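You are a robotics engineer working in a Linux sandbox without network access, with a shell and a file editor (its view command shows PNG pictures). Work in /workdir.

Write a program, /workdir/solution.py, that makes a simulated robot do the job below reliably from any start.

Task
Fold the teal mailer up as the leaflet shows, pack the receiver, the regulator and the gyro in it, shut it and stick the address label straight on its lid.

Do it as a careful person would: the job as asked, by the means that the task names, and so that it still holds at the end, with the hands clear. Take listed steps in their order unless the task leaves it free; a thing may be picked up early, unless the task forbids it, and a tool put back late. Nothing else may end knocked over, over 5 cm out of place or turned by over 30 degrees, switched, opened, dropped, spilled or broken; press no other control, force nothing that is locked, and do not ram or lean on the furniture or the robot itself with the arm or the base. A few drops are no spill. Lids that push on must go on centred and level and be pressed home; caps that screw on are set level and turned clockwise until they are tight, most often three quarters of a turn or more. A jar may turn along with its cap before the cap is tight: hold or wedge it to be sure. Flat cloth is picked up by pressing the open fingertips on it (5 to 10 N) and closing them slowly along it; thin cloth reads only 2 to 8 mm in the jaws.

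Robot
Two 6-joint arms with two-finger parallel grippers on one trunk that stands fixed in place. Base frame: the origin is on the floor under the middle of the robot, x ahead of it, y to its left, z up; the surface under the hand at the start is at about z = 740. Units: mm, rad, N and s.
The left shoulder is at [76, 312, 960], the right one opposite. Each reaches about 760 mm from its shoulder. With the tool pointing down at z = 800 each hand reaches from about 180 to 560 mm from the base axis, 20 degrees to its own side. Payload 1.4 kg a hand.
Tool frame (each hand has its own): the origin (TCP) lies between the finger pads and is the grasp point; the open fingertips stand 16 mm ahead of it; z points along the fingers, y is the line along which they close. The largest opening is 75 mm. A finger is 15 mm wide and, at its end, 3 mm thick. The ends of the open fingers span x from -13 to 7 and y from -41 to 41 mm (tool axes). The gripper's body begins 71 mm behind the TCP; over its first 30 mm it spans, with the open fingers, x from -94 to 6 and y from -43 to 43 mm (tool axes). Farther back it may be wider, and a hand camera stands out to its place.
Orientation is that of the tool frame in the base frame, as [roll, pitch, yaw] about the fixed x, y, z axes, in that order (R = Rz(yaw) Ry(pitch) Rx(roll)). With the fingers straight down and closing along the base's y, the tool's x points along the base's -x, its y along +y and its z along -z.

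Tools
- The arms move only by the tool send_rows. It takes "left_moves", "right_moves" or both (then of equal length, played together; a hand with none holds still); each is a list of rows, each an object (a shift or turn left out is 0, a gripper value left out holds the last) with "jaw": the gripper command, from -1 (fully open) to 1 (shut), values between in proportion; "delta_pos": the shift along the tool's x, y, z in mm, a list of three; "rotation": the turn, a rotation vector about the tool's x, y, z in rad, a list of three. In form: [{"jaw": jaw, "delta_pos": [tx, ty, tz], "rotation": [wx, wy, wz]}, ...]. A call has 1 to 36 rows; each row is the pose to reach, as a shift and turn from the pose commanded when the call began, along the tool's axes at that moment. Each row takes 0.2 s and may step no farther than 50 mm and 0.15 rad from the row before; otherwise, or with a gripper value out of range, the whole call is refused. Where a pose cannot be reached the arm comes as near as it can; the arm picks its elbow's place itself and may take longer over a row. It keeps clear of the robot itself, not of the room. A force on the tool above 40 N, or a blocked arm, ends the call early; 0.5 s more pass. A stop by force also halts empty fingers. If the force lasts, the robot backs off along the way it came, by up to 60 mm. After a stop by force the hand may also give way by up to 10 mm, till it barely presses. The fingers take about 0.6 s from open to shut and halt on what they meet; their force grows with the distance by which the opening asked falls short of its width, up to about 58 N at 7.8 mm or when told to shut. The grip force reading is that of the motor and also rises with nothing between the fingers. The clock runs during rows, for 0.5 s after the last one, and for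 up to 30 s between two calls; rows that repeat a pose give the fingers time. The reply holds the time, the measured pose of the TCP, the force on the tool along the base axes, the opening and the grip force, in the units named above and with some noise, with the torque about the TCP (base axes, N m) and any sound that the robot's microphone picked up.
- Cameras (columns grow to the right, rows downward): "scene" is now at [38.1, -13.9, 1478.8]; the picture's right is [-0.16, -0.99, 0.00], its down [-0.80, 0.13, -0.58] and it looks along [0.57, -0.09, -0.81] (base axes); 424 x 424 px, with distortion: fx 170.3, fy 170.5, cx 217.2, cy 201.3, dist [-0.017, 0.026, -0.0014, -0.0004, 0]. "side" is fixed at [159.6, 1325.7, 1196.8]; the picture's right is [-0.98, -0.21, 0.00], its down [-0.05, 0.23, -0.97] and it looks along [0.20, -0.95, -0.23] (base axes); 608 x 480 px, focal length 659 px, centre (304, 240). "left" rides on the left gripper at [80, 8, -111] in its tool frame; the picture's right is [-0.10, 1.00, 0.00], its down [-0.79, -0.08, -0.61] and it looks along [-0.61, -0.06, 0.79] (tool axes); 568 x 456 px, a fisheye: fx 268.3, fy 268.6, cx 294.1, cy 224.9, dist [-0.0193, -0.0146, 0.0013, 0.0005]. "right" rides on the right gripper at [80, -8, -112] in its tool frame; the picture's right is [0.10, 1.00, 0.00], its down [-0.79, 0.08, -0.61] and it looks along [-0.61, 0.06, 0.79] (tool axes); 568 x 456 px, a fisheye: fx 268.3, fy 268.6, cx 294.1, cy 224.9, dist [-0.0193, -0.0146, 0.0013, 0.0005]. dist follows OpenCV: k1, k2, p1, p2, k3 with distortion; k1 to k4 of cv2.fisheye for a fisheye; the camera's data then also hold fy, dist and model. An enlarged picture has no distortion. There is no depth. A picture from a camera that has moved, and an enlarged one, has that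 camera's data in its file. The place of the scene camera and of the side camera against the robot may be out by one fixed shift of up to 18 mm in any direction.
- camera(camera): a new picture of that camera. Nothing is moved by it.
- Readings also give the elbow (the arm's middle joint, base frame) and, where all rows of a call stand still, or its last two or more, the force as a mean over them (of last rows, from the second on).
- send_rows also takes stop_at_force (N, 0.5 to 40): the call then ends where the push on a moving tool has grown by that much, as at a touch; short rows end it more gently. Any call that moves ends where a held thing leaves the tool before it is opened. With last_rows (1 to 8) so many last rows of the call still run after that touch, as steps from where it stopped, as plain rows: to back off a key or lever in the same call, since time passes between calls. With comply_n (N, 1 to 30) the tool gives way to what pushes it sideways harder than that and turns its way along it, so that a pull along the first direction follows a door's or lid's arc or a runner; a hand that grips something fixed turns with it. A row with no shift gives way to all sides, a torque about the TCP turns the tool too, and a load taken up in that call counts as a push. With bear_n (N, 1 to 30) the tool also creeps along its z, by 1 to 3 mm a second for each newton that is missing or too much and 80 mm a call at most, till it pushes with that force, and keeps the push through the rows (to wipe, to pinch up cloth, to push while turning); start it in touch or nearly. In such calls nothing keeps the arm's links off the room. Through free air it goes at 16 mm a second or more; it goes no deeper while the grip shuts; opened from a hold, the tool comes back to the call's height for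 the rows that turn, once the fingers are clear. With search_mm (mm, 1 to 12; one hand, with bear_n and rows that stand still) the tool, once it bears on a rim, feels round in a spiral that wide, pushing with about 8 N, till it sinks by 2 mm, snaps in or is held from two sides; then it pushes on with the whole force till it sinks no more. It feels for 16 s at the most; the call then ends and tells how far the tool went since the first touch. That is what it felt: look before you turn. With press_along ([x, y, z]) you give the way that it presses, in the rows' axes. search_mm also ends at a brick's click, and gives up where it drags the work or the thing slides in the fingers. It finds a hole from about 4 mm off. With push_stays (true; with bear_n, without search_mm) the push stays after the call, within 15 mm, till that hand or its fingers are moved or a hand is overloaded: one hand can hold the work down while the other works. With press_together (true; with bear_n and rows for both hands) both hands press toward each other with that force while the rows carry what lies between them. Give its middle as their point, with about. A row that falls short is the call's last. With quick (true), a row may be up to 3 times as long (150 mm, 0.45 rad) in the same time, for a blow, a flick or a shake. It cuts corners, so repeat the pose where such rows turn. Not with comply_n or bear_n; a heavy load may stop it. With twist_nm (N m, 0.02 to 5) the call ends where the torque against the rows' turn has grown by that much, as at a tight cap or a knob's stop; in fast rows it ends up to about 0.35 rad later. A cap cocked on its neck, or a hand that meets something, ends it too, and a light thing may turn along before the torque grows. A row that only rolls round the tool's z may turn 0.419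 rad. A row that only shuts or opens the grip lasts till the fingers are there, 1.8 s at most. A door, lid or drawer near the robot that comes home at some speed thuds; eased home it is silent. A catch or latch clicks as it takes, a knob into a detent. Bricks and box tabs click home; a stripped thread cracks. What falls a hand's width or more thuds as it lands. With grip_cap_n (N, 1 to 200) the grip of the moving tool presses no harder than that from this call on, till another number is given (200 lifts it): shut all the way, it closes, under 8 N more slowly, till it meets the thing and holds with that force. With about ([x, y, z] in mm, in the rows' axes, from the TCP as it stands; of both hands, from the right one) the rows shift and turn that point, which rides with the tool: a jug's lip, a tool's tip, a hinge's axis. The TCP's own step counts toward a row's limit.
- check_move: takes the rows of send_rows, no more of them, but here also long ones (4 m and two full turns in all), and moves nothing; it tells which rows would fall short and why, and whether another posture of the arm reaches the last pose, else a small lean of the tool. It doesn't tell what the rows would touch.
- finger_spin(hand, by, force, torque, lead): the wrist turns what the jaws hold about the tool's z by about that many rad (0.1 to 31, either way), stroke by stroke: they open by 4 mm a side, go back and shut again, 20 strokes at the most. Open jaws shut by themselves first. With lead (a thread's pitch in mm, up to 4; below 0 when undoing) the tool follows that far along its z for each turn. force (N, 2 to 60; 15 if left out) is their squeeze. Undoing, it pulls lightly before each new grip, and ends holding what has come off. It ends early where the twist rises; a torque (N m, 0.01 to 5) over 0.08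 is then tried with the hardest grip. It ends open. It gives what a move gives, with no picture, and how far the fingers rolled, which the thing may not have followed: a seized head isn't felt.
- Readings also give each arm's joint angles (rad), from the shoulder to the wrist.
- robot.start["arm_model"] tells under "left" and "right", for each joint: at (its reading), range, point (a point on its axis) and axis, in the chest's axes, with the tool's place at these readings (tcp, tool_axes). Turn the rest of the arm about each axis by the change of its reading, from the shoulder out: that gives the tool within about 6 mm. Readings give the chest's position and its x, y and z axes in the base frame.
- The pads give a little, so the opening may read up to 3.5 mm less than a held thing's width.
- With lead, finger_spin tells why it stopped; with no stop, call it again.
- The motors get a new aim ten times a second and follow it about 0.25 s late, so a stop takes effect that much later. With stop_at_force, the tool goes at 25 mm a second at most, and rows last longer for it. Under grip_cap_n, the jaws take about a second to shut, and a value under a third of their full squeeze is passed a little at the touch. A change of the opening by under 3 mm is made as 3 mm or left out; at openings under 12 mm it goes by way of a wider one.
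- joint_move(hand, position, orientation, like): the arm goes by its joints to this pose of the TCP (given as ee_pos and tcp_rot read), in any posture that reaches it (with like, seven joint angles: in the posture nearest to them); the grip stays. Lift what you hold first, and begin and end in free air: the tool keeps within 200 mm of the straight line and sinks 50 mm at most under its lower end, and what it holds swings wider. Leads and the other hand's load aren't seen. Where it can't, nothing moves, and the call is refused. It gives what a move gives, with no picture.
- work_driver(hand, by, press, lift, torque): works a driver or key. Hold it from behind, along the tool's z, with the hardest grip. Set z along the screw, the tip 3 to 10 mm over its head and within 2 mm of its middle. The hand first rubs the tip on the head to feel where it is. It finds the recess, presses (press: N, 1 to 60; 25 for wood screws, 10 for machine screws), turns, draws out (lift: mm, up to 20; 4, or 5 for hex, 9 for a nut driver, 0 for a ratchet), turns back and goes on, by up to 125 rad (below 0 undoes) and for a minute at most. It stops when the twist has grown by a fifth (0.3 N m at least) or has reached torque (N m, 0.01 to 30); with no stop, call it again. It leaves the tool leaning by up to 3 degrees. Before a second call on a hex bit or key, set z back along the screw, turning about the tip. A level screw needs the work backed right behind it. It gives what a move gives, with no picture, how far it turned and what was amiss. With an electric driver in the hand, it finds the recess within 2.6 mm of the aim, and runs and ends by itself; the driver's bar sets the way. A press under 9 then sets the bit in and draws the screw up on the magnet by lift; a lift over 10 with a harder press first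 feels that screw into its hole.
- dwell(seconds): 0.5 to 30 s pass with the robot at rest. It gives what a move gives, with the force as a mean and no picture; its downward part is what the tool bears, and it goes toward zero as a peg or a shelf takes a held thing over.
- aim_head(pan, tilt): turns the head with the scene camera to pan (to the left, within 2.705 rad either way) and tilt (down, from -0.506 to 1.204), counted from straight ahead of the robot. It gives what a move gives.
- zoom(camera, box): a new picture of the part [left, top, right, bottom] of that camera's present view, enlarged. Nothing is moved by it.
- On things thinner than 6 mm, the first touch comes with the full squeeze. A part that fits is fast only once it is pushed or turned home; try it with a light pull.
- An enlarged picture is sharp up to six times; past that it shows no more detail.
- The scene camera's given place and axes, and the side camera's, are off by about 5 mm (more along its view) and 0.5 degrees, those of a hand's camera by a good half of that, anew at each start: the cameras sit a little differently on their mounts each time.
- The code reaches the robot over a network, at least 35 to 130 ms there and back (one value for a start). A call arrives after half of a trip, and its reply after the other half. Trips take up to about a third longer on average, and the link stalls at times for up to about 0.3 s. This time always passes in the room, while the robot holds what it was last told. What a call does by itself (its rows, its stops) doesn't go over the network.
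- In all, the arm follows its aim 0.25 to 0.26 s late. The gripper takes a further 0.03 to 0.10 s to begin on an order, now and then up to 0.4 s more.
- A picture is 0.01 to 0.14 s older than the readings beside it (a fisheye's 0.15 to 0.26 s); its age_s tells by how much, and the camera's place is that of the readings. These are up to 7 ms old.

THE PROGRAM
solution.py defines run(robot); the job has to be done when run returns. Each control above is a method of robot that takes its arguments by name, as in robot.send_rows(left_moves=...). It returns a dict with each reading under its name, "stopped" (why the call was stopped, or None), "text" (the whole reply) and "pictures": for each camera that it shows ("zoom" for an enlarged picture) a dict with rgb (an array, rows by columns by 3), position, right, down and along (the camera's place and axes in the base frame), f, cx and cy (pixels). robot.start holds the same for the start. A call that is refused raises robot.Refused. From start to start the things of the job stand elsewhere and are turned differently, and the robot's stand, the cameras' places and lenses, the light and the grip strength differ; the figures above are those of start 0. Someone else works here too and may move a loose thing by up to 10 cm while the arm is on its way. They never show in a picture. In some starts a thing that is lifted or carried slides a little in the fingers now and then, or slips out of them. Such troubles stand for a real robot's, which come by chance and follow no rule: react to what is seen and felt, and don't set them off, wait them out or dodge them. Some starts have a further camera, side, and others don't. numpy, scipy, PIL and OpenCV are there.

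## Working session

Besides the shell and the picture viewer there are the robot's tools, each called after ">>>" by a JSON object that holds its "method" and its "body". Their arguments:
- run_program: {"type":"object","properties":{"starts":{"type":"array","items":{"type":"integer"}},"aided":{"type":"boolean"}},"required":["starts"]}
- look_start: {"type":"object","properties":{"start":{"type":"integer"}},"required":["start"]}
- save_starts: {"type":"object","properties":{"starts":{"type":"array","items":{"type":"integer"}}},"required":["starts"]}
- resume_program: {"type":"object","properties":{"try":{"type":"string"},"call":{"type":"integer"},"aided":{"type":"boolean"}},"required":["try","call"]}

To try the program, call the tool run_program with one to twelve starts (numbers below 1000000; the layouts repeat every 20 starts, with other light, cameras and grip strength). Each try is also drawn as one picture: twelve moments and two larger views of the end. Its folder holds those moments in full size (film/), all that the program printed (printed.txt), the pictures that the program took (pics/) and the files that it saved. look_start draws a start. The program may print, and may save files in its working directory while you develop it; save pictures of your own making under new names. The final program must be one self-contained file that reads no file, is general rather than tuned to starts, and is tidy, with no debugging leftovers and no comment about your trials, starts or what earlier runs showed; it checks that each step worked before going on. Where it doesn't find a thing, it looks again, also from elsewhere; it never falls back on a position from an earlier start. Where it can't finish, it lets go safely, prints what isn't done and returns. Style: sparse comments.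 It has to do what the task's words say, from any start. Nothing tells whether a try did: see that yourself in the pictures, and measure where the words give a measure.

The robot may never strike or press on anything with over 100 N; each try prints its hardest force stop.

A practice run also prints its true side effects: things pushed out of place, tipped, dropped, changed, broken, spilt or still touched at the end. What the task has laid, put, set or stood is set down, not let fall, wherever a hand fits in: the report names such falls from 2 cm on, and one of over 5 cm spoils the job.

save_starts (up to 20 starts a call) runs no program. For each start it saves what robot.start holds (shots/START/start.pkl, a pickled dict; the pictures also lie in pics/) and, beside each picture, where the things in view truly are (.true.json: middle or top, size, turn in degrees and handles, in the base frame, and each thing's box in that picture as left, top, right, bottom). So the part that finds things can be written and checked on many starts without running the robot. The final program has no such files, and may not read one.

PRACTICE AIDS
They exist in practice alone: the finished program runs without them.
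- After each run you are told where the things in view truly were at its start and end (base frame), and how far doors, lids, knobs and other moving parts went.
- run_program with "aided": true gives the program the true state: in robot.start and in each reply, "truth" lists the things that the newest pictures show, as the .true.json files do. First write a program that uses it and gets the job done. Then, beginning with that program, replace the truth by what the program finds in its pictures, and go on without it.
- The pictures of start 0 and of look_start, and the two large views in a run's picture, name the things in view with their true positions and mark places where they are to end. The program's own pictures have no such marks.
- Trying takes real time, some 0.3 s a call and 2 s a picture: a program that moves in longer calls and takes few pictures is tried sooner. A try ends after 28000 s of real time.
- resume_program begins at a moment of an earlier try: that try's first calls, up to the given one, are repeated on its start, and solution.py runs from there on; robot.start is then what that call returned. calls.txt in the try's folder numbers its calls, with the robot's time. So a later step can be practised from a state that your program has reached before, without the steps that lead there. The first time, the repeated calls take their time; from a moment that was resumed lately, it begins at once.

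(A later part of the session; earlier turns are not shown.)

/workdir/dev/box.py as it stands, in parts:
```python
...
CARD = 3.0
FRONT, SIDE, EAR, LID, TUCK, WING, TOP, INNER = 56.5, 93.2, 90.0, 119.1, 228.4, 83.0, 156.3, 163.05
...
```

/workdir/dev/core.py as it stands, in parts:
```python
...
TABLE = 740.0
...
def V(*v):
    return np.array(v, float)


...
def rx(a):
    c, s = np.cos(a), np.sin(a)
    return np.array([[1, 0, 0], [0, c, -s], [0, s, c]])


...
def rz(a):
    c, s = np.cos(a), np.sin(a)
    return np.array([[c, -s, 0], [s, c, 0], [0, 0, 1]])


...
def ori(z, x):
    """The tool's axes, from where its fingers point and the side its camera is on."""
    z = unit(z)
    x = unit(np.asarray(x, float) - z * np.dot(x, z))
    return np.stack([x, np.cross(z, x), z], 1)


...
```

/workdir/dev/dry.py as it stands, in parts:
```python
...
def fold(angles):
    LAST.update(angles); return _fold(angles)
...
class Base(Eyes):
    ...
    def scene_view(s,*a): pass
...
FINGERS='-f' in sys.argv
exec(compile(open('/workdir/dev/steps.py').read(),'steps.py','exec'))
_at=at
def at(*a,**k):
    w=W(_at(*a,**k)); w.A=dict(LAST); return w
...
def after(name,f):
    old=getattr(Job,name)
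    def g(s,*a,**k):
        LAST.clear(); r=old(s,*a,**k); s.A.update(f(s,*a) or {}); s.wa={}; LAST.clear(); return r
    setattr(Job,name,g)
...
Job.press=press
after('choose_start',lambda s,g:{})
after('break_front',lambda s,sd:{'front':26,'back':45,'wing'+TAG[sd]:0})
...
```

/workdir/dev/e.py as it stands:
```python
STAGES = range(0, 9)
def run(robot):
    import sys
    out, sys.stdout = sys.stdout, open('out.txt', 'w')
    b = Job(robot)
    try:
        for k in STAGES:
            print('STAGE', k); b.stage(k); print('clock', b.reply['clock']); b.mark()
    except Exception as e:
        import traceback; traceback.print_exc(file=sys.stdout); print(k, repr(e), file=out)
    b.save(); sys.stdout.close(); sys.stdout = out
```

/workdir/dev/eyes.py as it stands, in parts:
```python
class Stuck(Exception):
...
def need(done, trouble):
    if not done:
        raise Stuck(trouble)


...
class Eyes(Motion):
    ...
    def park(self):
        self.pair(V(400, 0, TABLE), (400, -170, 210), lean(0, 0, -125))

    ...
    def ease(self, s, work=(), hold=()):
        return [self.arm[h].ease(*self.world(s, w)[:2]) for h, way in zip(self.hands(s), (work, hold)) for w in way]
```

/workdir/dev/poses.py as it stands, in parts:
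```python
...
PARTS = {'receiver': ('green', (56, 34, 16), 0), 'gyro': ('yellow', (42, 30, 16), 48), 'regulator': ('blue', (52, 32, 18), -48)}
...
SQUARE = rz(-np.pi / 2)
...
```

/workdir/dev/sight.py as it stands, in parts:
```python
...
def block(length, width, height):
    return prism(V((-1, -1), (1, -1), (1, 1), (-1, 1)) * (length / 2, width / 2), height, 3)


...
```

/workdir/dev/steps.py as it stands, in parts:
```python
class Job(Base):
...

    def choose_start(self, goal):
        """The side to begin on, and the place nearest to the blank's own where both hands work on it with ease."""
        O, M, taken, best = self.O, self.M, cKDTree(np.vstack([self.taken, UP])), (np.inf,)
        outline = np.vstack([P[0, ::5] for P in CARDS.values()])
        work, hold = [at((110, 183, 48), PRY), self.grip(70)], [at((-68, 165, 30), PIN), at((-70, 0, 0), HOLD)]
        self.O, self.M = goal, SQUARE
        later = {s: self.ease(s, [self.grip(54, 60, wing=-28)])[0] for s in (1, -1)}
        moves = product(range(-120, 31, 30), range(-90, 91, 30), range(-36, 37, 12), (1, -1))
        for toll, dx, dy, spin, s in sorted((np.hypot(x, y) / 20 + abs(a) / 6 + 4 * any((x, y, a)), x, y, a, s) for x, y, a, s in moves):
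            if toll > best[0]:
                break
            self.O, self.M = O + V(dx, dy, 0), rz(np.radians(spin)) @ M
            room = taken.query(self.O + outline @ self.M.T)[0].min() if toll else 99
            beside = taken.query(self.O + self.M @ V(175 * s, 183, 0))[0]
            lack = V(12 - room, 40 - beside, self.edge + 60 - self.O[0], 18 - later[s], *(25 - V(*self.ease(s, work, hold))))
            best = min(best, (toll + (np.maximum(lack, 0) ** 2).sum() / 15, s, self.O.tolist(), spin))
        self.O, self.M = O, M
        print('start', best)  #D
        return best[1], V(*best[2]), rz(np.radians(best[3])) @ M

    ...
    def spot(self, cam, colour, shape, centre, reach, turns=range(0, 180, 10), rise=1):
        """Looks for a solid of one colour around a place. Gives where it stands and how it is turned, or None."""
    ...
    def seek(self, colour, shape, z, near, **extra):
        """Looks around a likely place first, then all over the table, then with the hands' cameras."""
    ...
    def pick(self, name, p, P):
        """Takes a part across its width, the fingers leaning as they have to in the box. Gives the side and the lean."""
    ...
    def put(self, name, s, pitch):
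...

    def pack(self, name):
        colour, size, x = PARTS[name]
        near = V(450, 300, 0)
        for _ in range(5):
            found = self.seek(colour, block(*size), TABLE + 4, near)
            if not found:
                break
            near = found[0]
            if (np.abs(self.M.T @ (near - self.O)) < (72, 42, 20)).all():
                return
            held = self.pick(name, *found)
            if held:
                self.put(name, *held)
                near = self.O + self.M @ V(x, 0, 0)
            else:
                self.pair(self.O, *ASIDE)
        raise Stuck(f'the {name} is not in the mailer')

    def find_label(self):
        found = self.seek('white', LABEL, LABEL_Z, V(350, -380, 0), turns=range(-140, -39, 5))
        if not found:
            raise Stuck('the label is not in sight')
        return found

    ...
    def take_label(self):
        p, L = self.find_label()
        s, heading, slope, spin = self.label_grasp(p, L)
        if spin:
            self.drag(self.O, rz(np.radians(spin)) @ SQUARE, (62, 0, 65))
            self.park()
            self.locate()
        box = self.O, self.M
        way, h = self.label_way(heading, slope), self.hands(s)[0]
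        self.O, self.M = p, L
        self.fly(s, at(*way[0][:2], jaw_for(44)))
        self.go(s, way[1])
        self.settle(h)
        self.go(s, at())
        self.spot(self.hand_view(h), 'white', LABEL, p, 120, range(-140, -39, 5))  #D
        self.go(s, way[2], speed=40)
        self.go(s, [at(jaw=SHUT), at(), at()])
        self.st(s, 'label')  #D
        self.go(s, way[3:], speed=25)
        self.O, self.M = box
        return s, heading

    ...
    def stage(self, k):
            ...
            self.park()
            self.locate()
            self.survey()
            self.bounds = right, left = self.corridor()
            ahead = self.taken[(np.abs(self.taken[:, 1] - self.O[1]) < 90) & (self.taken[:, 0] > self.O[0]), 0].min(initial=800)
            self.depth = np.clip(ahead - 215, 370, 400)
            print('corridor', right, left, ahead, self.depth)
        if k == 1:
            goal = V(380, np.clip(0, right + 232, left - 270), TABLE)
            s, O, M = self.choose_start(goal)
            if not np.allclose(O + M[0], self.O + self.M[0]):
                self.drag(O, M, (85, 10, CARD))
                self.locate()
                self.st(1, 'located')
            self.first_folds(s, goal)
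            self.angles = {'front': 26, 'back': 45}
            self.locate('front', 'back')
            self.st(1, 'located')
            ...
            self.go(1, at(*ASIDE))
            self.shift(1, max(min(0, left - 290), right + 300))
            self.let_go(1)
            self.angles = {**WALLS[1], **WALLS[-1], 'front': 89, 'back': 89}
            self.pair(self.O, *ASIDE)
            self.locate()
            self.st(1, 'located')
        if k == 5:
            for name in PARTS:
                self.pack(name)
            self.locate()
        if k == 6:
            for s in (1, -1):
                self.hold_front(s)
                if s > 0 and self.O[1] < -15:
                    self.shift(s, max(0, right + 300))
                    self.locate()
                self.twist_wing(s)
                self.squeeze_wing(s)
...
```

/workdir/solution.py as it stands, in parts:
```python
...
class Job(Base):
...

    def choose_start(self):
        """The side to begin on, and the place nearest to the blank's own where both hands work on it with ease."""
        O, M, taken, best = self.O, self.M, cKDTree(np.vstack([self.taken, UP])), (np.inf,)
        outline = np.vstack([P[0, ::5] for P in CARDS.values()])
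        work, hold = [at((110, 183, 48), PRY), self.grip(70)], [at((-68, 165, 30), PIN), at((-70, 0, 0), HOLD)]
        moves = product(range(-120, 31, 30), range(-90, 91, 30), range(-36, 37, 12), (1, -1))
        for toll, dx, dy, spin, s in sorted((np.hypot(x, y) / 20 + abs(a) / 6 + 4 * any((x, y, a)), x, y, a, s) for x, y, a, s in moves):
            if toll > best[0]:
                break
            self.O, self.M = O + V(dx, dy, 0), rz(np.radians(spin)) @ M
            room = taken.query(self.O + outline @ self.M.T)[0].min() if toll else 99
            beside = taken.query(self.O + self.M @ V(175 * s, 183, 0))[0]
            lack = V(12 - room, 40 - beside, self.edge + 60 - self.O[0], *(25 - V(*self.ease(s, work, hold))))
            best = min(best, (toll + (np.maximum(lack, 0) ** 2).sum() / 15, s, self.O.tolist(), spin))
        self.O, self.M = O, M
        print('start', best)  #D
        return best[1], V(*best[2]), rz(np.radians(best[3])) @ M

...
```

```bash
cd /workdir; cat > dev/a6.py <<'E'
from dry import *
b=Job(0); b.M=SQUARE
def grip(back,front,wing,k):
    B,c=rx(np.radians(front)),V(0,-FRONT,0)
    Q,t=fold({'back':back,'wing+':wing})['wing+']
    R=B@Q@rz(np.radians(k))@ori((-1,0,0),(0,-1,0))
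    return at(c+B@(Q@V(121,184,CARD/2)+t-c)+10*R[:,2],R)
for Y in (-130,-100,0,60):
    b.O=V(385,Y,740)
    print(Y)
    for back,front in ((54,60),(62,60)):
        print('  ',back,front,[[round(b.ease(1,[grip(back,front,w,k)])[0]) for w in (30,0,-28)] for k in (34,44,54,64,74)])
E
python3 dev/a6.py
```

```text
-130
   54 60 [[17, -5, -30], [21, 11, -17], [26, 23, -7], [32, 32, 3], [38, 39, 11]]
   62 60 [[7, -11, -32], [11, 8, -19], [16, 22, -7], [21, 32, 4], [26, 33, 13]]
-100
   54 60 [[13, 10, -22], [19, 23, -9], [25, 32, 1], [32, 40, 10], [39, 45, 18]]
   62 60 [[3, 7, -23], [9, 22, -9], [15, 31, 2], [21, 32, 12], [28, 34, 21]]
0
   54 60 [[12, 35, 7], [20, 39, 17], [29, 43, 24], [39, 48, 31], [49, 49, 37]]
   62 60 [[2, 24, 10], [10, 28, 19], [19, 32, 27], [29, 37, 33], [38, 43, 39]]
60
   54 60 [[17, 36, 22], [26, 42, 29], [36, 48, 34], [47, 55, 39], [55, 49, 39]]
   62 60 [[8, 26, 25], [17, 32, 31], [27, 38, 37], [37, 45, 42], [48, 52, 47]]
```

```bash
cd /workdir; python3 - <<'E'
p='dev/steps.py'; s=open(p).read()
def rep(a,b):
    global s
    assert s.count(a)==1,(s.count(a),a); s=s.replace(a,b)
rep('''    def choose_start(self, goal):''','''    def choose_start(self):''')
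rep("""        self.O, self.M = goal, SQUARE
        later = {s: self.ease(s, [self.grip(54, 60, wing=-28)])[0] for s in (1, -1)}
""","")
rep(" 18 - later[s],","")
rep("s, O, M = self.choose_start(goal)","s, O, M = self.choose_start()")
rep("goal = V(380, np.clip(0, right + 232, left - 270), TABLE)","goal = V(380, np.clip(0, right + 240, left - 255), TABLE)")

a=s.index('    def pack(self'); b=s.index('    def find_label')
s=s[:a]+'''    def packed(self, p):
        return (np.abs(self.M.T @ (p - self.O)) < (72, 42, 20)).all()

    def pack(self, name, near):
        colour, size, x = PARTS[name]
        found = near
        for _ in range(5):
            held = found and self.pick(name, *found)
            if held:
                self.put(name, *held)
                place = self.O + self.M @ V(x, 0, CARD)
                found = self.spot(self.scene_view(place, 140), colour, block(*size), place, 60)
                if found and self.packed(found[0]):
                    return
            self.park()
            found = self.seek(colour, block(*size), TABLE + 4, (found or near or [self.O])[0])
            need(found, f'the {name} is not in sight')
            if self.packed(found[0]):
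                return
        raise Stuck(f'the {name} is not in the mailer')

'''+s[b:]
rep("""            for name in PARTS:
                self.pack(name)
""","""            self.park()
            places = {name: self.seek(colour, block(*size), TABLE + 4, V(450, 300, 0)) for name, (colour, size, _) in PARTS.items()}
            for name, place in places.items():
                self.pack(name, place)
""")
open(p,'w').write(s)
p='dev/dry.py'; s=open(p).read()
rep("after('choose_start',lambda s,g:{})","after('choose_start',lambda s:{})")
open(p,'w').write(s)
E
./mk dev/e.py
```

```text
(no output)
```

>>> {"method": "run_program", "body": {"starts": [0,4,7,9,12,14,15,17], "aided": true}}

```text
start 0: the program ran to its end; ended at 724 s after 312 calls; force stops 0; side effects: none; picture: runs/083_start0/film.png
truly, at the start (base frame, mm): teal mailer middle [334.0, -87.0, 741.0], turned -80.0 degrees; receiver middle [533.0, 291.0, 752.0], turned 17.0 degrees; teal mailer inside top [338.0, -87.0, 743.0], turned -80.0 degrees; regulator middle [559.0, 221.0, 753.0], turned 24.0 degrees; gyro middle [507.0, 362.0, 752.0], turned 26.0 degrees; address label middle [354.0, -434.0, 815.0], turned -109.0 degrees; sunscreen middle [315.0, 535.0, 781.0], turned -100.0 degrees; stopwatch middle [314.0, 616.0, 748.0], turned -75.0 degrees; teal mailer front wall middle [248.0, -103.0, 741.0], turned to -0.0 degrees (shut 90.0, open 0.0); teal mailer back wall middle [421.0, -72.0, 741.0], turned to -0.0 degrees (shut 90.0, open 0.0); teal mailer right outer wall middle [357.0, -210.0, 741.0], turned to -0.0 degrees (shut 90.0, open 0.0); teal mailer right front ear middle [270.0, -216.0, 741.0], turned to -0.0 degrees (shut 90.0, open 0.0); field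 tray middle [445.0, 580.0, 755.0], turned 0.0 degrees; teal mailer left outer wall middle [312.0, 36.0, 741.0], turned to -0.0 degrees (shut 90.0, open 0.0); teal mailer left front ear middle [228.0, 10.0, 741.0], turned to -0.0 degrees (shut 90.0, open 0.0); teal mailer right back ear middle [440.0, -185.0, 741.0], turned to 0.0 degrees (shut 90.0, open 0.0)
truly, at the end (base frame, mm): teal mailer middle [290.0, 20.0, 741.0], turned -103.0 degrees; receiver middle [288.0, 21.0, 751.0], turned -14.0 degrees; teal mailer inside top [294.0, 19.0, 743.0], turned -103.0 degrees; regulator middle [298.0, 68.0, 752.0], turned -15.0 degrees; gyro middle [273.0, -29.0, 751.0], turned -14.0 degrees; address label middle [296.0, -31.0, 834.0], turned -77.0 degrees; sunscreen middle [315.0, 535.0, 781.0], turned -100.0 degrees; label feeder middle [399.0, -450.0, 777.0], turned -110.0 degrees; stopwatch middle [314.0, 616.0, 748.0], turned -75.0 degrees; teal mailer left wall top middle [311.0, 108.0, 804.0], turned to 92.1 degrees (shut 90.0, open 0.0); teal mailer left lid wing middle [306.0, 98.0, 818.0], turned to 97.7 degrees (shut 90.0, open 0.0); teal mailer left front ear middle [281.0, 115.0, 771.0], turned to 89.5 degrees (shut 90.0, open 0.0); teal mailer left outer wall middle [312.0, 111.0, 773.0], turned to 89.6 degrees (shut 90.0, open 0.0); teal mailer left inner wall middle [310.0, 104.0, 773.0], turned to 87.3 degrees (shut 90.0, open 0.0); field tray middle [445.0, 580.0, 755.0], turned 0.0 degrees; teal mailer right wall top middle [270.0, -68.0, 804.0], turned to 92.3 degrees (shut 90.0, open 0.0)
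truly, parts that move: teal mailer front wall turns from 90 (shut) to 0 (open) degrees: -0 at the start, -0 to 136.8 on the way, 90.6 at the end; teal mailer back wall turns from 90 (shut) to 0 (open) degrees: -0 at the start, -0.1 to 147.8 on the way, 90.8 at the end; teal mailer right outer wall turns from 90 (shut) to 0 (open) degrees: -0 at the start, -0 to 90.6 on the way, 89.6 at the end; teal mailer right front ear turns from 90 (shut) to 0 (open) degrees: -0 at the start, -4.1 to 170.4 on the way, 89.5 at the end; teal mailer left outer wall turns from 90 (shut) to 0 (open) degrees: -0 at the start, -0.4 to 91.1 on the way, 89.6 at the end; teal mailer left front ear turns from 90 (shut) to 0 (open) degrees: -0 at the start, -4.1 to 169.5 on the way, 89.5 at the end; teal mailer right back ear turns from 90 (shut) to 0 (open) degrees: 0 at the start, -26.9 to 165 on the way, 89.5 at the end; teal mailer right inner wall turns from 90 (shut) to 0 (open) degrees: 0 at the start, 0 to 111.6 on the way, 87 at the end

start 4: the program ran to its end; ended at 712 s after 315 calls; force stops 0; side effects: ml label is still touched; picture: runs/083_start4/film.png
truly, at the start (base frame, mm): teal mailer middle [258.0, -112.0, 741.0], turned -104.0 degrees; receiver middle [343.0, 270.0, 752.0], turned -10.0 degrees; teal mailer inside top [262.0, -113.0, 743.0], turned -104.0 degrees; regulator middle [335.0, 195.0, 753.0], turned -3.0 degrees; gyro middle [351.0, 345.0, 752.0], turned -1.0 degrees; address label middle [328.0, -466.0, 815.0], turned -94.0 degrees; teal mailer back wall middle [343.0, -134.0, 741.0], turned to -0.0 degrees (shut 90.0, open 0.0); teal mailer left inner wall middle [306.0, 76.0, 741.0], turned to 0.0 degrees (shut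 90.0, open 0.0); teal mailer left wall top middle [297.0, 43.0, 741.0], turned to 0.0 degrees (shut 90.0, open 0.0); teal mailer left back ear middle [370.0, -22.0, 741.0], turned to 0.0 degrees (shut 90.0, open 0.0); teal mailer left outer wall middle [289.0, 9.0, 741.0], turned to -0.0 degrees (shut 90.0, open 0.0); teal mailer lid middle [427.0, -155.0, 741.0], turned to -0.0 degrees (shut 90.0, open 0.0); teal mailer right back ear middle [314.0, -245.0, 741.0], turned to 0.0 degrees (shut 90.0, open 0.0); spares tray middle [343.0, 270.0, 746.0], turned -7.0 degrees; teal mailer front wall middle [173.0, -91.0, 741.0], turned to 0.0 degrees (shut 90.0, open 0.0); teal mailer right outer wall middle [227.0, -234.0, 741.0], turned to -0.0 degrees (shut 90.0, open 0.0)
truly, at the end (base frame, mm): teal mailer middle [313.0, -20.0, 741.0], turned -85.0 degrees; receiver middle [318.0, -17.0, 751.0], turned 6.0 degrees; teal mailer inside top [317.0, -20.0, 743.0], turned -85.0 degrees; regulator middle [312.0, 33.0, 752.0], turned 6.0 degrees; gyro middle [317.0, -68.0, 751.0], turned 4.0 degrees; address label middle [233.0, -384.0, 933.0], turned -36.0 degrees; sunscreen middle [215.0, 485.0, 781.0], turned -100.0 degrees; label feeder middle [375.0, -470.0, 777.0], turned -94.0 degrees; stopwatch middle [214.0, 566.0, 748.0], turned -75.0 degrees; field tray middle [345.0, 530.0, 755.0], turned 0.0 degrees; spares tray middle [346.0, 267.0, 746.0], turned -7.0 degrees; teal mailer right wall top middle [322.0, -110.0, 804.0], turned to 91.8 degrees (shut 90.0, open 0.0); teal mailer right lid wing middle [317.0, -99.0, 817.0], turned to 96.3 degrees (shut 90.0, open 0.0); teal mailer right front ear middle [291.0, -112.0, 771.0], turned to 89.6 degrees (shut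 90.0, open 0.0); teal mailer right outer wall middle [322.0, -113.0, 773.0], turned to 89.6 degrees (shut 90.0, open 0.0); teal mailer right inner wall middle [321.0, -106.0, 773.0], turned to 87.5 degrees (shut 90.0, open 0.0)
truly, parts that move: teal mailer back wall turns from 90 (shut) to 0 (open) degrees: -0 at the start, -0 to 147.4 on the way, 91.2 at the end; teal mailer left inner wall turns from 90 (shut) to 0 (open) degrees: 0 at the start, 0 to 110.8 on the way, 87.6 at the end; teal mailer left wall top turns from 90 (shut) to 0 (open) degrees: 0 at the start, -0.3 to 94.3 on the way, 91.7 at the end; teal mailer left back ear turns from 90 (shut) to 0 (open) degrees: 0 at the start, -9.9 to 146.3 on the way, 89.5 at the end; teal mailer left outer wall turns from 90 (shut) to 0 (open) degrees: -0 at the start, -0.3 to 90.6 on the way, 89.6 at the end; teal mailer lid turns from 90 (shut) to 0 (open) degrees: -0 at the start, -17 to 87 on the way, 86.6 at the end; teal mailer right back ear turns from 90 (shut) to 0 (open) degrees: 0 at the start, -25.9 to 166 on the way, 89.5 at the end; teal mailer front wall turns from 90 (shut) to 0 (open) degrees: 0 at the start, 0 to 136.3 on the way, 91 at the end

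start 7: the program ran to its end; ended at 307 s after 137 calls; force stops 0; side effects: ml box front is still touched; picture: runs/083_start7/film.png
truly, at the start (base frame, mm): teal mailer middle [263.0, -44.0, 741.0], turned -102.0 degrees; receiver middle [308.0, 342.0, 752.0], turned -145.0 degrees; teal mailer inside top [267.0, -45.0, 743.0], turned -102.0 degrees; regulator middle [262.0, 402.0, 753.0], turned -138.0 degrees; gyro middle [353.0, 283.0, 752.0], turned -136.0 degrees; address label middle [251.0, -363.0, 815.0], turned -91.0 degrees; label feeder middle [299.0, -363.0, 777.0], turned -91.0 degrees; spares tray middle [308.0, 342.0, 746.0], turned -142.0 degrees; teal mailer left inner wall middle [305.0, 146.0, 741.0], turned to 0.0 degrees (shut 90.0, open 0.0); teal mailer left wall top middle [298.0, 112.0, 741.0], turned to 0.0 degrees (shut 90.0, open 0.0); teal mailer right inner wall middle [221.0, -233.0, 741.0], turned to 0.0 degrees (shut 90.0, open 0.0); teal mailer left outer wall middle [290.0, 78.0, 741.0], turned to -0.0 degrees (shut 90.0, open 0.0); teal mailer right wall top middle [229.0, -200.0, 741.0], turned to 0.0 degrees (shut 90.0, open 0.0); teal mailer left front ear middle [203.0, 87.0, 741.0], turned to -0.0 degrees (shut 90.0, open 0.0); teal mailer right back ear middle [323.0, -175.0, 741.0], turned to 0.0 degrees (shut 90.0, open 0.0); teal mailer left back ear middle [373.0, 50.0, 741.0], turned to 0.0 degrees (shut 90.0, open 0.0)
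truly, at the end (base frame, mm): teal mailer middle [399.0, -66.0, 741.0], turned -95.0 degrees; receiver middle [308.0, 342.0, 752.0], turned -145.0 degrees; teal mailer inside top [403.0, -67.0, 743.0], turned -95.0 degrees; regulator middle [262.0, 402.0, 753.0], turned -138.0 degrees; gyro middle [353.0, 283.0, 752.0], turned -136.0 degrees; address label middle [251.0, -363.0, 815.0], turned -91.0 degrees; teal mailer right front ear middle [329.0, -175.0, 771.0], turned to -0.9 degrees (shut 90.0, open 0.0); teal mailer front wall middle [340.0, -61.0, 773.0], turned to 84.7 degrees (shut 90.0, open 0.0); teal mailer left front ear middle [373.0, 23.0, 774.0], turned to 96.7 degrees (shut 90.0, open 0.0); teal mailer left inner wall middle [412.0, 69.0, 809.0], turned to 59.3 degrees (shut 90.0, open 0.0); teal mailer right outer wall middle [387.0, -191.0, 742.0], turned to 0.2 degrees (shut 90.0, open 0.0); teal mailer left wall top middle [413.0, 81.0, 778.0], turned to 25.2 degrees (shut 90.0, open 0.0); teal mailer left outer wall middle [410.0, 53.0, 759.0], turned to 32.6 degrees (shut 90.0, open 0.0); teal mailer left back ear middle [443.0, 19.0, 775.0], turned to 91.1 degrees (shut 90.0, open 0.0); teal mailer right wall top middle [384.0, -226.0, 742.0], turned to 0.1 degrees (shut 90.0, open 0.0); teal mailer left lid wing middle [479.0, 32.0, 859.0], turned to 1.1 degrees (shut 90.0, open 0.0)
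truly, parts that move: teal mailer left inner wall turns from 90 (shut) to 0 (open) degrees: 0 at the start, 0 to 139.9 on the way, 59.3 at the end; teal mailer left wall top turns from 90 (shut) to 0 (open) degrees: 0 at the start, -0.3 to 60.6 on the way, 25.2 at the end; teal mailer right inner wall turns from 90 (shut) to 0 (open) degrees: 0 at the start, 0 to 0 on the way, -0 at the end; teal mailer left outer wall turns from 90 (shut) to 0 (open) degrees: -0 at the start, -0.1 to 90.6 on the way, 32.6 at the end; teal mailer right wall top turns from 90 (shut) to 0 (open) degrees: 0 at the start, 0 to 0.2 on the way, 0.1 at the end; teal mailer left front ear turns from 90 (shut) to 0 (open) degrees: -0 at the start, -5.8 to 167.2 on the way, 96.7 at the end; teal mailer right back ear turns from 90 (shut) to 0 (open) degrees: 0 at the start, -29.8 to 0.1 on the way, -12.2 at the end; teal mailer left back ear turns from 90 (shut) to 0 (open) degrees: 0 at the start, -12.6 to 157.7 on the way, 91.1 at the end
3 Stuck('not seated')

start 9: the program ran to its end; ended at 429 s after 180 calls; force stops 0; side effects: ml box front is still touched; picture: runs/083_start9/film.png
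truly, at the start (base frame, mm): teal mailer middle [394.0, 142.0, 741.0], turned -101.0 degrees; receiver middle [649.0, 411.0, 752.0], turned -37.0 degrees; teal mailer inside top [398.0, 141.0, 743.0], turned -101.0 degrees; regulator middle [607.0, 350.0, 753.0], turned -30.0 degrees; gyro middle [691.0, 473.0, 752.0], turned -28.0 degrees; address label middle [433.0, -299.0, 815.0], turned -89.0 degrees; teal mailer right front ear middle [286.0, 46.0, 741.0], turned to -0.0 degrees (shut 90.0, open 0.0); teal mailer left inner wall middle [433.0, 332.0, 741.0], turned to 0.0 degrees (shut 90.0, open 0.0); teal mailer right wall top middle [362.0, -15.0, 741.0], turned to 0.0 degrees (shut 90.0, open 0.0); teal mailer left front ear middle [332.0, 272.0, 741.0], turned to -0.0 degrees (shut 90.0, open 0.0); teal mailer right inner wall middle [355.0, -49.0, 741.0], turned to 0.0 degrees (shut 90.0, open 0.0); teal mailer left wall top middle [426.0, 298.0, 741.0], turned to 0.0 degrees (shut 90.0, open 0.0); teal mailer right outer wall middle [369.0, 19.0, 741.0], turned to -0.0 degrees (shut 90.0, open 0.0); teal mailer left outer wall middle [419.0, 264.0, 741.0], turned to -0.0 degrees (shut 90.0, open 0.0); teal mailer front wall middle [308.0, 159.0, 741.0], turned to 0.0 degrees (shut 90.0, open 0.0); teal mailer right back ear middle [456.0, 12.0, 741.0], turned to 0.0 degrees (shut 90.0, open 0.0)
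truly, at the end (base frame, mm): teal mailer middle [392.0, 90.0, 743.0], turned -89.0 degrees; receiver middle [649.0, 411.0, 752.0], turned -37.0 degrees; teal mailer inside top [396.0, 90.0, 745.0], turned -89.0 degrees; regulator middle [607.0, 350.0, 753.0], turned -30.0 degrees; gyro middle [691.0, 473.0, 752.0], turned -28.0 degrees; address label middle [433.0, -299.0, 815.0], turned -89.0 degrees; teal mailer left front ear middle [357.0, 180.0, 773.0], turned to 89.5 degrees (shut 90.0, open 0.0); teal mailer left inner wall middle [389.0, 177.0, 775.0], turned to 86.8 degrees (shut 90.0, open 0.0); teal mailer left wall top middle [388.0, 180.0, 806.0], turned to 92.5 degrees (shut 90.0, open 0.0); teal mailer front wall middle [334.0, 89.0, 773.0], turned to 89.1 degrees (shut 90.0, open 0.0); teal mailer left outer wall middle [389.0, 184.0, 775.0], turned to 89.6 degrees (shut 90.0, open 0.0); teal mailer right front ear middle [360.0, 4.0, 773.0], turned to 99.7 degrees (shut 90.0, open 0.0); teal mailer right inner wall middle [393.0, -53.0, 796.0], turned to 68.4 degrees (shut 90.0, open 0.0); teal mailer left back ear middle [421.0, 181.0, 774.0], turned to 89.5 degrees (shut 90.0, open 0.0); teal mailer right lid wing middle [450.0, -14.0, 863.0], turned to -0.1 degrees (shut 90.0, open 0.0); teal mailer right back ear middle [425.0, 1.0, 775.0], turned to 90.4 degrees (shut 90.0, open 0.0)
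truly, parts that move: teal mailer right front ear turns from 90 (shut) to 0 (open) degrees: -0 at the start, -3.6 to 171.6 on the way, 99.7 at the end; teal mailer left inner wall turns from 90 (shut) to 0 (open) degrees: 0 at the start, 0 to 109.4 on the way, 86.8 at the end; teal mailer right wall top turns from 90 (shut) to 0 (open) degrees: 0 at the start, 0 to 60.5 on the way, 29.6 at the end; teal mailer left front ear turns from 90 (shut) to 0 (open) degrees: -0 at the start, -3.6 to 170.1 on the way, 89.5 at the end; teal mailer right inner wall turns from 90 (shut) to 0 (open) degrees: 0 at the start, 0 to 138.3 on the way, 68.4 at the end; teal mailer left wall top turns from 90 (shut) to 0 (open) degrees: 0 at the start, -0.3 to 94.1 on the way, 92.5 at the end; teal mailer right outer wall turns from 90 (shut) to 0 (open) degrees: -0 at the start, -0 to 90.6 on the way, 8.8 at the end; teal mailer left outer wall turns from 90 (shut) to 0 (open) degrees: -0 at the start, -0.2 to 90.7 on the way, 89.6 at the end
4 Stuck('not seated')

start 12: the program ran to its end; ended at 324 s after 142 calls; force stops 0; side effects: ml box front is still touched; picture: runs/083_start12/film.png
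truly, at the start (base frame, mm): teal mailer middle [411.0, -11.0, 741.0], turned -71.0 degrees; receiver middle [618.0, 360.0, 752.0], turned -156.0 degrees; teal mailer inside top [415.0, -10.0, 743.0], turned -71.0 degrees; regulator middle [584.0, 427.0, 753.0], turned -149.0 degrees; gyro middle [652.0, 294.0, 752.0], turned -147.0 degrees; address label middle [442.0, -373.0, 815.0], turned -59.0 degrees; sunscreen middle [365.0, 585.0, 781.0], turned -100.0 degrees; stopwatch middle [364.0, 666.0, 748.0], turned -75.0 degrees; label feeder middle [483.0, -348.0, 777.0], turned -59.0 degrees; field tray middle [495.0, 630.0, 755.0], turned 0.0 degrees; teal mailer right front ear middle [365.0, -147.0, 741.0], turned to -0.0 degrees (shut 90.0, open 0.0); teal mailer right inner wall middle [473.0, -195.0, 741.0], turned to 0.0 degrees (shut 90.0, open 0.0); teal mailer right wall top middle [462.0, -163.0, 741.0], turned to 0.0 degrees (shut 90.0, open 0.0); teal mailer right outer wall middle [451.0, -129.0, 741.0], turned to -0.0 degrees (shut 90.0, open 0.0); teal mailer front wall middle [328.0, -39.0, 741.0], turned to 0.0 degrees (shut 90.0, open 0.0)
truly, at the end (base frame, mm): teal mailer middle [394.0, 2.0, 742.0], turned -90.0 degrees; receiver middle [618.0, 360.0, 752.0], turned -156.0 degrees; teal mailer inside top [398.0, 2.0, 743.0], turned -90.0 degrees; regulator middle [584.0, 427.0, 753.0], turned -149.0 degrees; gyro middle [652.0, 294.0, 752.0], turned -147.0 degrees; address label middle [442.0, -373.0, 815.0], turned -59.0 degrees; teal mailer right front ear middle [336.0, -113.0, 772.0], turned to -1.0 degrees (shut 90.0, open 0.0); teal mailer front wall middle [336.0, 2.0, 773.0], turned to 87.1 degrees (shut 90.0, open 0.0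); teal mailer left front ear middle [361.0, 92.0, 773.0], turned to 90.9 degrees (shut 90.0, open 0.0); teal mailer left inner wall middle [394.0, 142.0, 794.0], turned to 70.0 degrees (shut 90.0, open 0.0); teal mailer right outer wall middle [395.0, -123.0, 742.0], turned to 0.2 degrees (shut 90.0, open 0.0); teal mailer left back ear middle [430.0, 95.0, 775.0], turned to 83.3 degrees (shut 90.0, open 0.0); teal mailer left outer wall middle [394.0, 125.0, 752.0], turned to 19.6 degrees (shut 90.0, open 0.0); teal mailer left wall top middle [394.0, 157.0, 766.0], turned to 33.4 degrees (shut 90.0, open 0.0); teal mailer left lid wing middle [467.0, 107.0, 859.0], turned to -0.1 degrees (shut 90.0, open 0.0); teal mailer right wall top middle [395.0, -158.0, 742.0], turned to 0.4 degrees (shut 90.0, open 0.0)
truly, parts that move: teal mailer right front ear turns from 90 (shut) to 0 (open) degrees: -0 at the start, -3.9 to 2.1 on the way, -1 at the end; teal mailer right inner wall turns from 90 (shut) to 0 (open) degrees: 0 at the start, 0 to 0 on the way, -0 at the end; teal mailer right wall top turns from 90 (shut) to 0 (open) degrees: 0 at the start, 0 to 0.5 on the way, 0.4 at the end; teal mailer right outer wall turns from 90 (shut) to 0 (open) degrees: -0 at the start, -0 to 2.3 on the way, 0.2 at the end; teal mailer front wall turns from 90 (shut) to 0 (open) degrees: 0 at the start, 0 to 136.6 on the way, 87.1 at the end; teal mailer left inner wall turns from 90 (shut) to 0 (open) degrees: 0 at the start, 0 to 122.6 on the way, 70 at the end; teal mailer left wall top turns from 90 (shut) to 0 (open) degrees: 0 at the start, -0.3 to 61 on the way, 33.4 at the end; teal mailer left outer wall turns from 90 (shut) to 0 (open) degrees: -0 at the start, -0.2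 to 91.5 on the way, 19.6 at the end
3 Stuck('not seated')

start 14: the program ran to its end; ended at 320 s after 136 calls; force stops 0; side effects: ml box front is still touched; picture: runs/083_start14/film.png
truly, at the start (base frame, mm): teal mailer middle [374.0, -110.0, 741.0], turned -62.0 degrees; receiver middle [519.0, 252.0, 752.0], turned -121.0 degrees; teal mailer inside top [377.0, -108.0, 743.0], turned -62.0 degrees; regulator middle [453.0, 287.0, 753.0], turned -114.0 degrees; gyro middle [586.0, 217.0, 752.0], turned -112.0 degrees; address label middle [410.0, -433.0, 815.0], turned -81.0 degrees; sunscreen middle [315.0, 535.0, 781.0], turned -100.0 degrees; teal mailer front wall middle [296.0, -152.0, 741.0], turned to 0.0 degrees (shut 90.0, open 0.0); teal mailer right front ear middle [352.0, -252.0, 741.0], turned to -0.0 degrees (shut 90.0, open 0.0); teal mailer right outer wall middle [433.0, -220.0, 741.0], turned to -0.0 degrees (shut 90.0, open 0.0); teal mailer right wall top middle [449.0, -251.0, 741.0], turned to 0.0 degrees (shut 90.0, open 0.0); stopwatch middle [314.0, 616.0, 748.0], turned -75.0 degrees; teal mailer right inner wall middle [466.0, -281.0, 741.0], turned to 0.0 degrees (shut 90.0, open 0.0); teal mailer back wall middle [451.0, -68.0, 741.0], turned to -0.0 degrees (shut 90.0, open 0.0); teal mailer right back ear middle [504.0, -170.0, 741.0], turned to 0.0 degrees (shut 90.0, open 0.0); teal mailer left front ear middle [243.0, -50.0, 741.0], turned to -0.0 degrees (shut 90.0, open 0.0)
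truly, at the end (base frame, mm): teal mailer middle [418.0, -82.0, 742.0], turned -94.0 degrees; receiver middle [519.0, 252.0, 752.0], turned -121.0 degrees; teal mailer inside top [422.0, -82.0, 743.0], turned -94.0 degrees; regulator middle [453.0, 287.0, 753.0], turned -114.0 degrees; gyro middle [586.0, 217.0, 752.0], turned -112.0 degrees; address label middle [410.0, -433.0, 815.0], turned -81.0 degrees; teal mailer right front ear middle [350.0, -192.0, 771.0], turned to -1.0 degrees (shut 90.0, open 0.0); teal mailer front wall middle [359.0, -77.0, 773.0], turned to 85.0 degrees (shut 90.0, open 0.0); teal mailer left front ear middle [391.0, 8.0, 774.0], turned to 96.3 degrees (shut 90.0, open 0.0); teal mailer left inner wall middle [429.0, 59.0, 804.0], turned to 60.3 degrees (shut 90.0, open 0.0); teal mailer right outer wall middle [408.0, -207.0, 742.0], turned to 0.3 degrees (shut 90.0, open 0.0); teal mailer left wall top middle [430.0, 69.0, 773.0], turned to 25.5 degrees (shut 90.0, open 0.0); teal mailer left outer wall middle [427.0, 39.0, 756.0], turned to 27.3 degrees (shut 90.0, open 0.0); teal mailer left back ear middle [461.0, 6.0, 775.0], turned to 87.9 degrees (shut 90.0, open 0.0); teal mailer right wall top middle [406.0, -241.0, 742.0], turned to 0.3 degrees (shut 90.0, open 0.0); teal mailer right back ear middle [475.0, -201.0, 771.0], turned to -10.2 degrees (shut 90.0, open 0.0)
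truly, parts that move: teal mailer front wall turns from 90 (shut) to 0 (open) degrees: 0 at the start, 0 to 137 on the way, 85 at the end; teal mailer right front ear turns from 90 (shut) to 0 (open) degrees: -0 at the start, -4.5 to 2.2 on the way, -1 at the end; teal mailer right outer wall turns from 90 (shut) to 0 (open) degrees: -0 at the start, -0 to 2.4 on the way, 0.3 at the end; teal mailer right wall top turns from 90 (shut) to 0 (open) degrees: 0 at the start, 0 to 0.4 on the way, 0.3 at the end; teal mailer right inner wall turns from 90 (shut) to 0 (open) degrees: 0 at the start, 0 to 0 on the way, -0 at the end; teal mailer back wall turns from 90 (shut) to 0 (open) degrees: -0 at the start, -0 to 148 on the way, 84.7 at the end; teal mailer right back ear turns from 90 (shut) to 0 (open) degrees: 0 at the start, -27.7 to 0.1 on the way, -10.2 at the end; teal mailer left front ear turns from 90 (shut) to 0 (open) degrees: -0 at the start, -4.5 to 165.9 on the way, 96.3 at the end
3 Stuck('not seated')

start 15: the program ran to its end; ended at 743 s after 318 calls; force stops 0; side effects: ml label is still touched; picture: runs/083_start15/film.png
truly, at the start (base frame, mm): teal mailer middle [257.0, -3.0, 741.0], turned -98.0 degrees; receiver middle [355.0, 417.0, 752.0], turned -84.0 degrees; teal mailer inside top [261.0, -3.0, 743.0], turned -98.0 degrees; regulator middle [281.0, 406.0, 753.0], turned -77.0 degrees; gyro middle [430.0, 428.0, 752.0], turned -75.0 degrees; address label middle [252.0, -333.0, 815.0], turned -98.0 degrees; teal mailer back wall middle [344.0, -14.0, 741.0], turned to -0.0 degrees (shut 90.0, open 0.0); teal mailer front wall middle [170.0, 9.0, 741.0], turned to 0.0 degrees (shut 90.0, open 0.0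); teal mailer right outer wall middle [240.0, -127.0, 741.0], turned to -0.0 degrees (shut 90.0, open 0.0); teal mailer left outer wall middle [273.0, 121.0, 741.0], turned to -0.0 degrees (shut 90.0, open 0.0); teal mailer right back ear middle [327.0, -128.0, 741.0], turned to 0.0 degrees (shut 90.0, open 0.0); teal mailer left back ear middle [358.0, 100.0, 741.0], turned to 0.0 degrees (shut 90.0, open 0.0); teal mailer right front ear middle [155.0, -105.0, 741.0], turned to -0.0 degrees (shut 90.0, open 0.0); teal mailer lid middle [430.0, -26.0, 741.0], turned to -0.0 degrees (shut 90.0, open 0.0); teal mailer right wall top middle [235.0, -161.0, 741.0], turned to 0.0 degrees (shut 90.0, open 0.0); teal mailer left front ear middle [186.0, 123.0, 741.0], turned to -0.0 degrees (shut 90.0, open 0.0)
truly, at the end (base frame, mm): teal mailer middle [242.0, 29.0, 741.0], turned -103.0 degrees; receiver middle [247.0, 30.0, 751.0], turned 165.0 degrees; teal mailer inside top [246.0, 29.0, 743.0], turned -103.0 degrees; regulator middle [258.0, 79.0, 752.0], turned 164.0 degrees; gyro middle [237.0, -21.0, 751.0], turned 169.0 degrees; address label middle [245.0, 404.0, 918.0], turned -144.0 degrees; label feeder middle [300.0, -341.0, 777.0], turned -98.0 degrees; spares tray middle [358.0, 418.0, 746.0], turned -82.0 degrees; sunscreen middle [215.0, 635.0, 781.0], turned -100.0 degrees; teal mailer left lid wing middle [269.0, 104.0, 843.0], turned to 98.1 degrees (shut 90.0, open 0.0); teal mailer left wall top middle [263.0, 117.0, 804.0], turned to 92.4 degrees (shut 90.0, open 0.0); teal mailer left front ear middle [232.0, 124.0, 772.0], turned to 89.5 degrees (shut 90.0, open 0.0); teal mailer left outer wall middle [264.0, 120.0, 773.0], turned to 89.6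 degrees (shut 90.0, open 0.0); teal mailer left inner wall middle [262.0, 114.0, 773.0], turned to 87.0 degrees (shut 90.0, open 0.0); teal mailer left back ear middle [293.0, 110.0, 771.0], turned to 89.5 degrees (shut 90.0, open 0.0); teal mailer tuck flap middle [220.0, 35.0, 906.0], turned to 55.2 degrees (shut 90.0, open 0.0)
truly, parts that move: teal mailer back wall turns from 90 (shut) to 0 (open) degrees: -0 at the start, -0 to 147.6 on the way, 91.1 at the end; teal mailer front wall turns from 90 (shut) to 0 (open) degrees: 0 at the start, 0 to 136.6 on the way, 89.5 at the end; teal mailer right outer wall turns from 90 (shut) to 0 (open) degrees: -0 at the start, -0 to 90.6 on the way, 89.6 at the end; teal mailer left outer wall turns from 90 (shut) to 0 (open) degrees: -0 at the start, -0.2 to 90.7 on the way, 89.6 at the end; teal mailer right back ear turns from 90 (shut) to 0 (open) degrees: 0 at the start, -26.6 to 171.9 on the way, 89.5 at the end; teal mailer left back ear turns from 90 (shut) to 0 (open) degrees: 0 at the start, -10.4 to 145.4 on the way, 89.5 at the end; teal mailer right front ear turns from 90 (shut) to 0 (open) degrees: -0 at the start, -3.8 to 170 on the way, 89.5 at the end; teal mailer lid turns from 90 (shut) to 0 (open) degrees: -0 at the start, -16.2 to 54.9 on the way, 26.1 at the end

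start 17: the program ran to its end; ended at 480 s after 217 calls; force stops 0; side effects: none; picture: runs/083_start17/film.png
truly, at the start (base frame, mm): teal mailer middle [348.0, -40.0, 741.0], turned -73.0 degrees; receiver middle [559.0, 240.0, 752.0], turned -84.0 degrees; teal mailer inside top [351.0, -39.0, 743.0], turned -73.0 degrees; regulator middle [485.0, 229.0, 753.0], turned -77.0 degrees; gyro middle [633.0, 252.0, 752.0], turned -75.0 degrees; address label middle [351.0, -458.0, 815.0], turned -88.0 degrees; teal mailer right front ear middle [298.0, -175.0, 741.0], turned to -0.0 degrees (shut 90.0, open 0.0); teal mailer front wall middle [264.0, -65.0, 741.0], turned to 0.0 degrees (shut 90.0, open 0.0); teal mailer right outer wall middle [384.0, -160.0, 741.0], turned to -0.0 degrees (shut 90.0, open 0.0); sunscreen middle [315.0, 535.0, 781.0], turned -100.0 degrees; teal mailer right wall top middle [394.0, -193.0, 741.0], turned to 0.0 degrees (shut 90.0, open 0.0); teal mailer right inner wall middle [404.0, -226.0, 741.0], turned to 0.0 degrees (shut 90.0, open 0.0); teal mailer right back ear middle [464.0, -125.0, 741.0], turned to 0.0 degrees (shut 90.0, open 0.0); teal mailer back wall middle [432.0, -14.0, 741.0], turned to -0.0 degrees (shut 90.0, open 0.0); teal mailer left front ear middle [231.0, 45.0, 741.0], turned to -0.0 degrees (shut 90.0, open 0.0); stopwatch middle [314.0, 616.0, 748.0], turned -75.0 degrees
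truly, at the end (base frame, mm): teal mailer middle [394.0, -101.0, 741.0], turned -90.0 degrees; receiver middle [559.0, 240.0, 752.0], turned -84.0 degrees; teal mailer inside top [398.0, -101.0, 743.0], turned -90.0 degrees; regulator middle [485.0, 229.0, 753.0], turned -77.0 degrees; gyro middle [633.0, 252.0, 752.0], turned -75.0 degrees; address label middle [351.0, -458.0, 815.0], turned -88.0 degrees; sunscreen middle [315.0, 535.0, 781.0], turned -100.0 degrees; label feeder middle [399.0, -456.0, 777.0], turned -88.0 degrees; teal mailer right wall top middle [394.0, -192.0, 804.0], turned to 93.0 degrees (shut 90.0, open 0.0); teal mailer right front ear middle [362.0, -192.0, 772.0], turned to 89.5 degrees (shut 90.0, open 0.0); teal mailer right lid wing middle [453.0, -206.0, 860.0], turned to -0.6 degrees (shut 90.0, open 0.0); stopwatch middle [314.0, 616.0, 748.0], turned -75.0 degrees; teal mailer right outer wall middle [394.0, -195.0, 773.0], turned to 89.6 degrees (shut 90.0, open 0.0); teal mailer right inner wall middle [394.0, -188.0, 773.0], turned to 86.3 degrees (shut 90.0, open 0.0); field tray middle [445.0, 580.0, 755.0], turned 0.0 degrees; teal mailer front wall middle [337.0, -102.0, 773.0], turned to 89.1 degrees (shut 90.0, open 0.0)
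truly, parts that move: teal mailer right front ear turns from 90 (shut) to 0 (open) degrees: -0 at the start, -2.6 to 171.4 on the way, 89.5 at the end; teal mailer front wall turns from 90 (shut) to 0 (open) degrees: 0 at the start, 0 to 135.8 on the way, 89.1 at the end; teal mailer right outer wall turns from 90 (shut) to 0 (open) degrees: -0 at the start, -0 to 90.5 on the way, 89.6 at the end; teal mailer right wall top turns from 90 (shut) to 0 (open) degrees: 0 at the start, 0 to 98.1 on the way, 93 at the end; teal mailer right inner wall turns from 90 (shut) to 0 (open) degrees: 0 at the start, 0 to 108.8 on the way, 86.3 at the end; teal mailer right back ear turns from 90 (shut) to 0 (open) degrees: 0 at the start, -26.1 to 160.9 on the way, 89.5 at the end; teal mailer back wall turns from 90 (shut) to 0 (open) degrees: -0 at the start, -0 to 147.5 on the way, 89.4 at the end; teal mailer left front ear turns from 90 (shut) to 0 (open) degrees: -0 at the start, -2.6 to 167.7 on the way, 89.5 at the end
5 Stuck('the receiver is not in the mailer')
```

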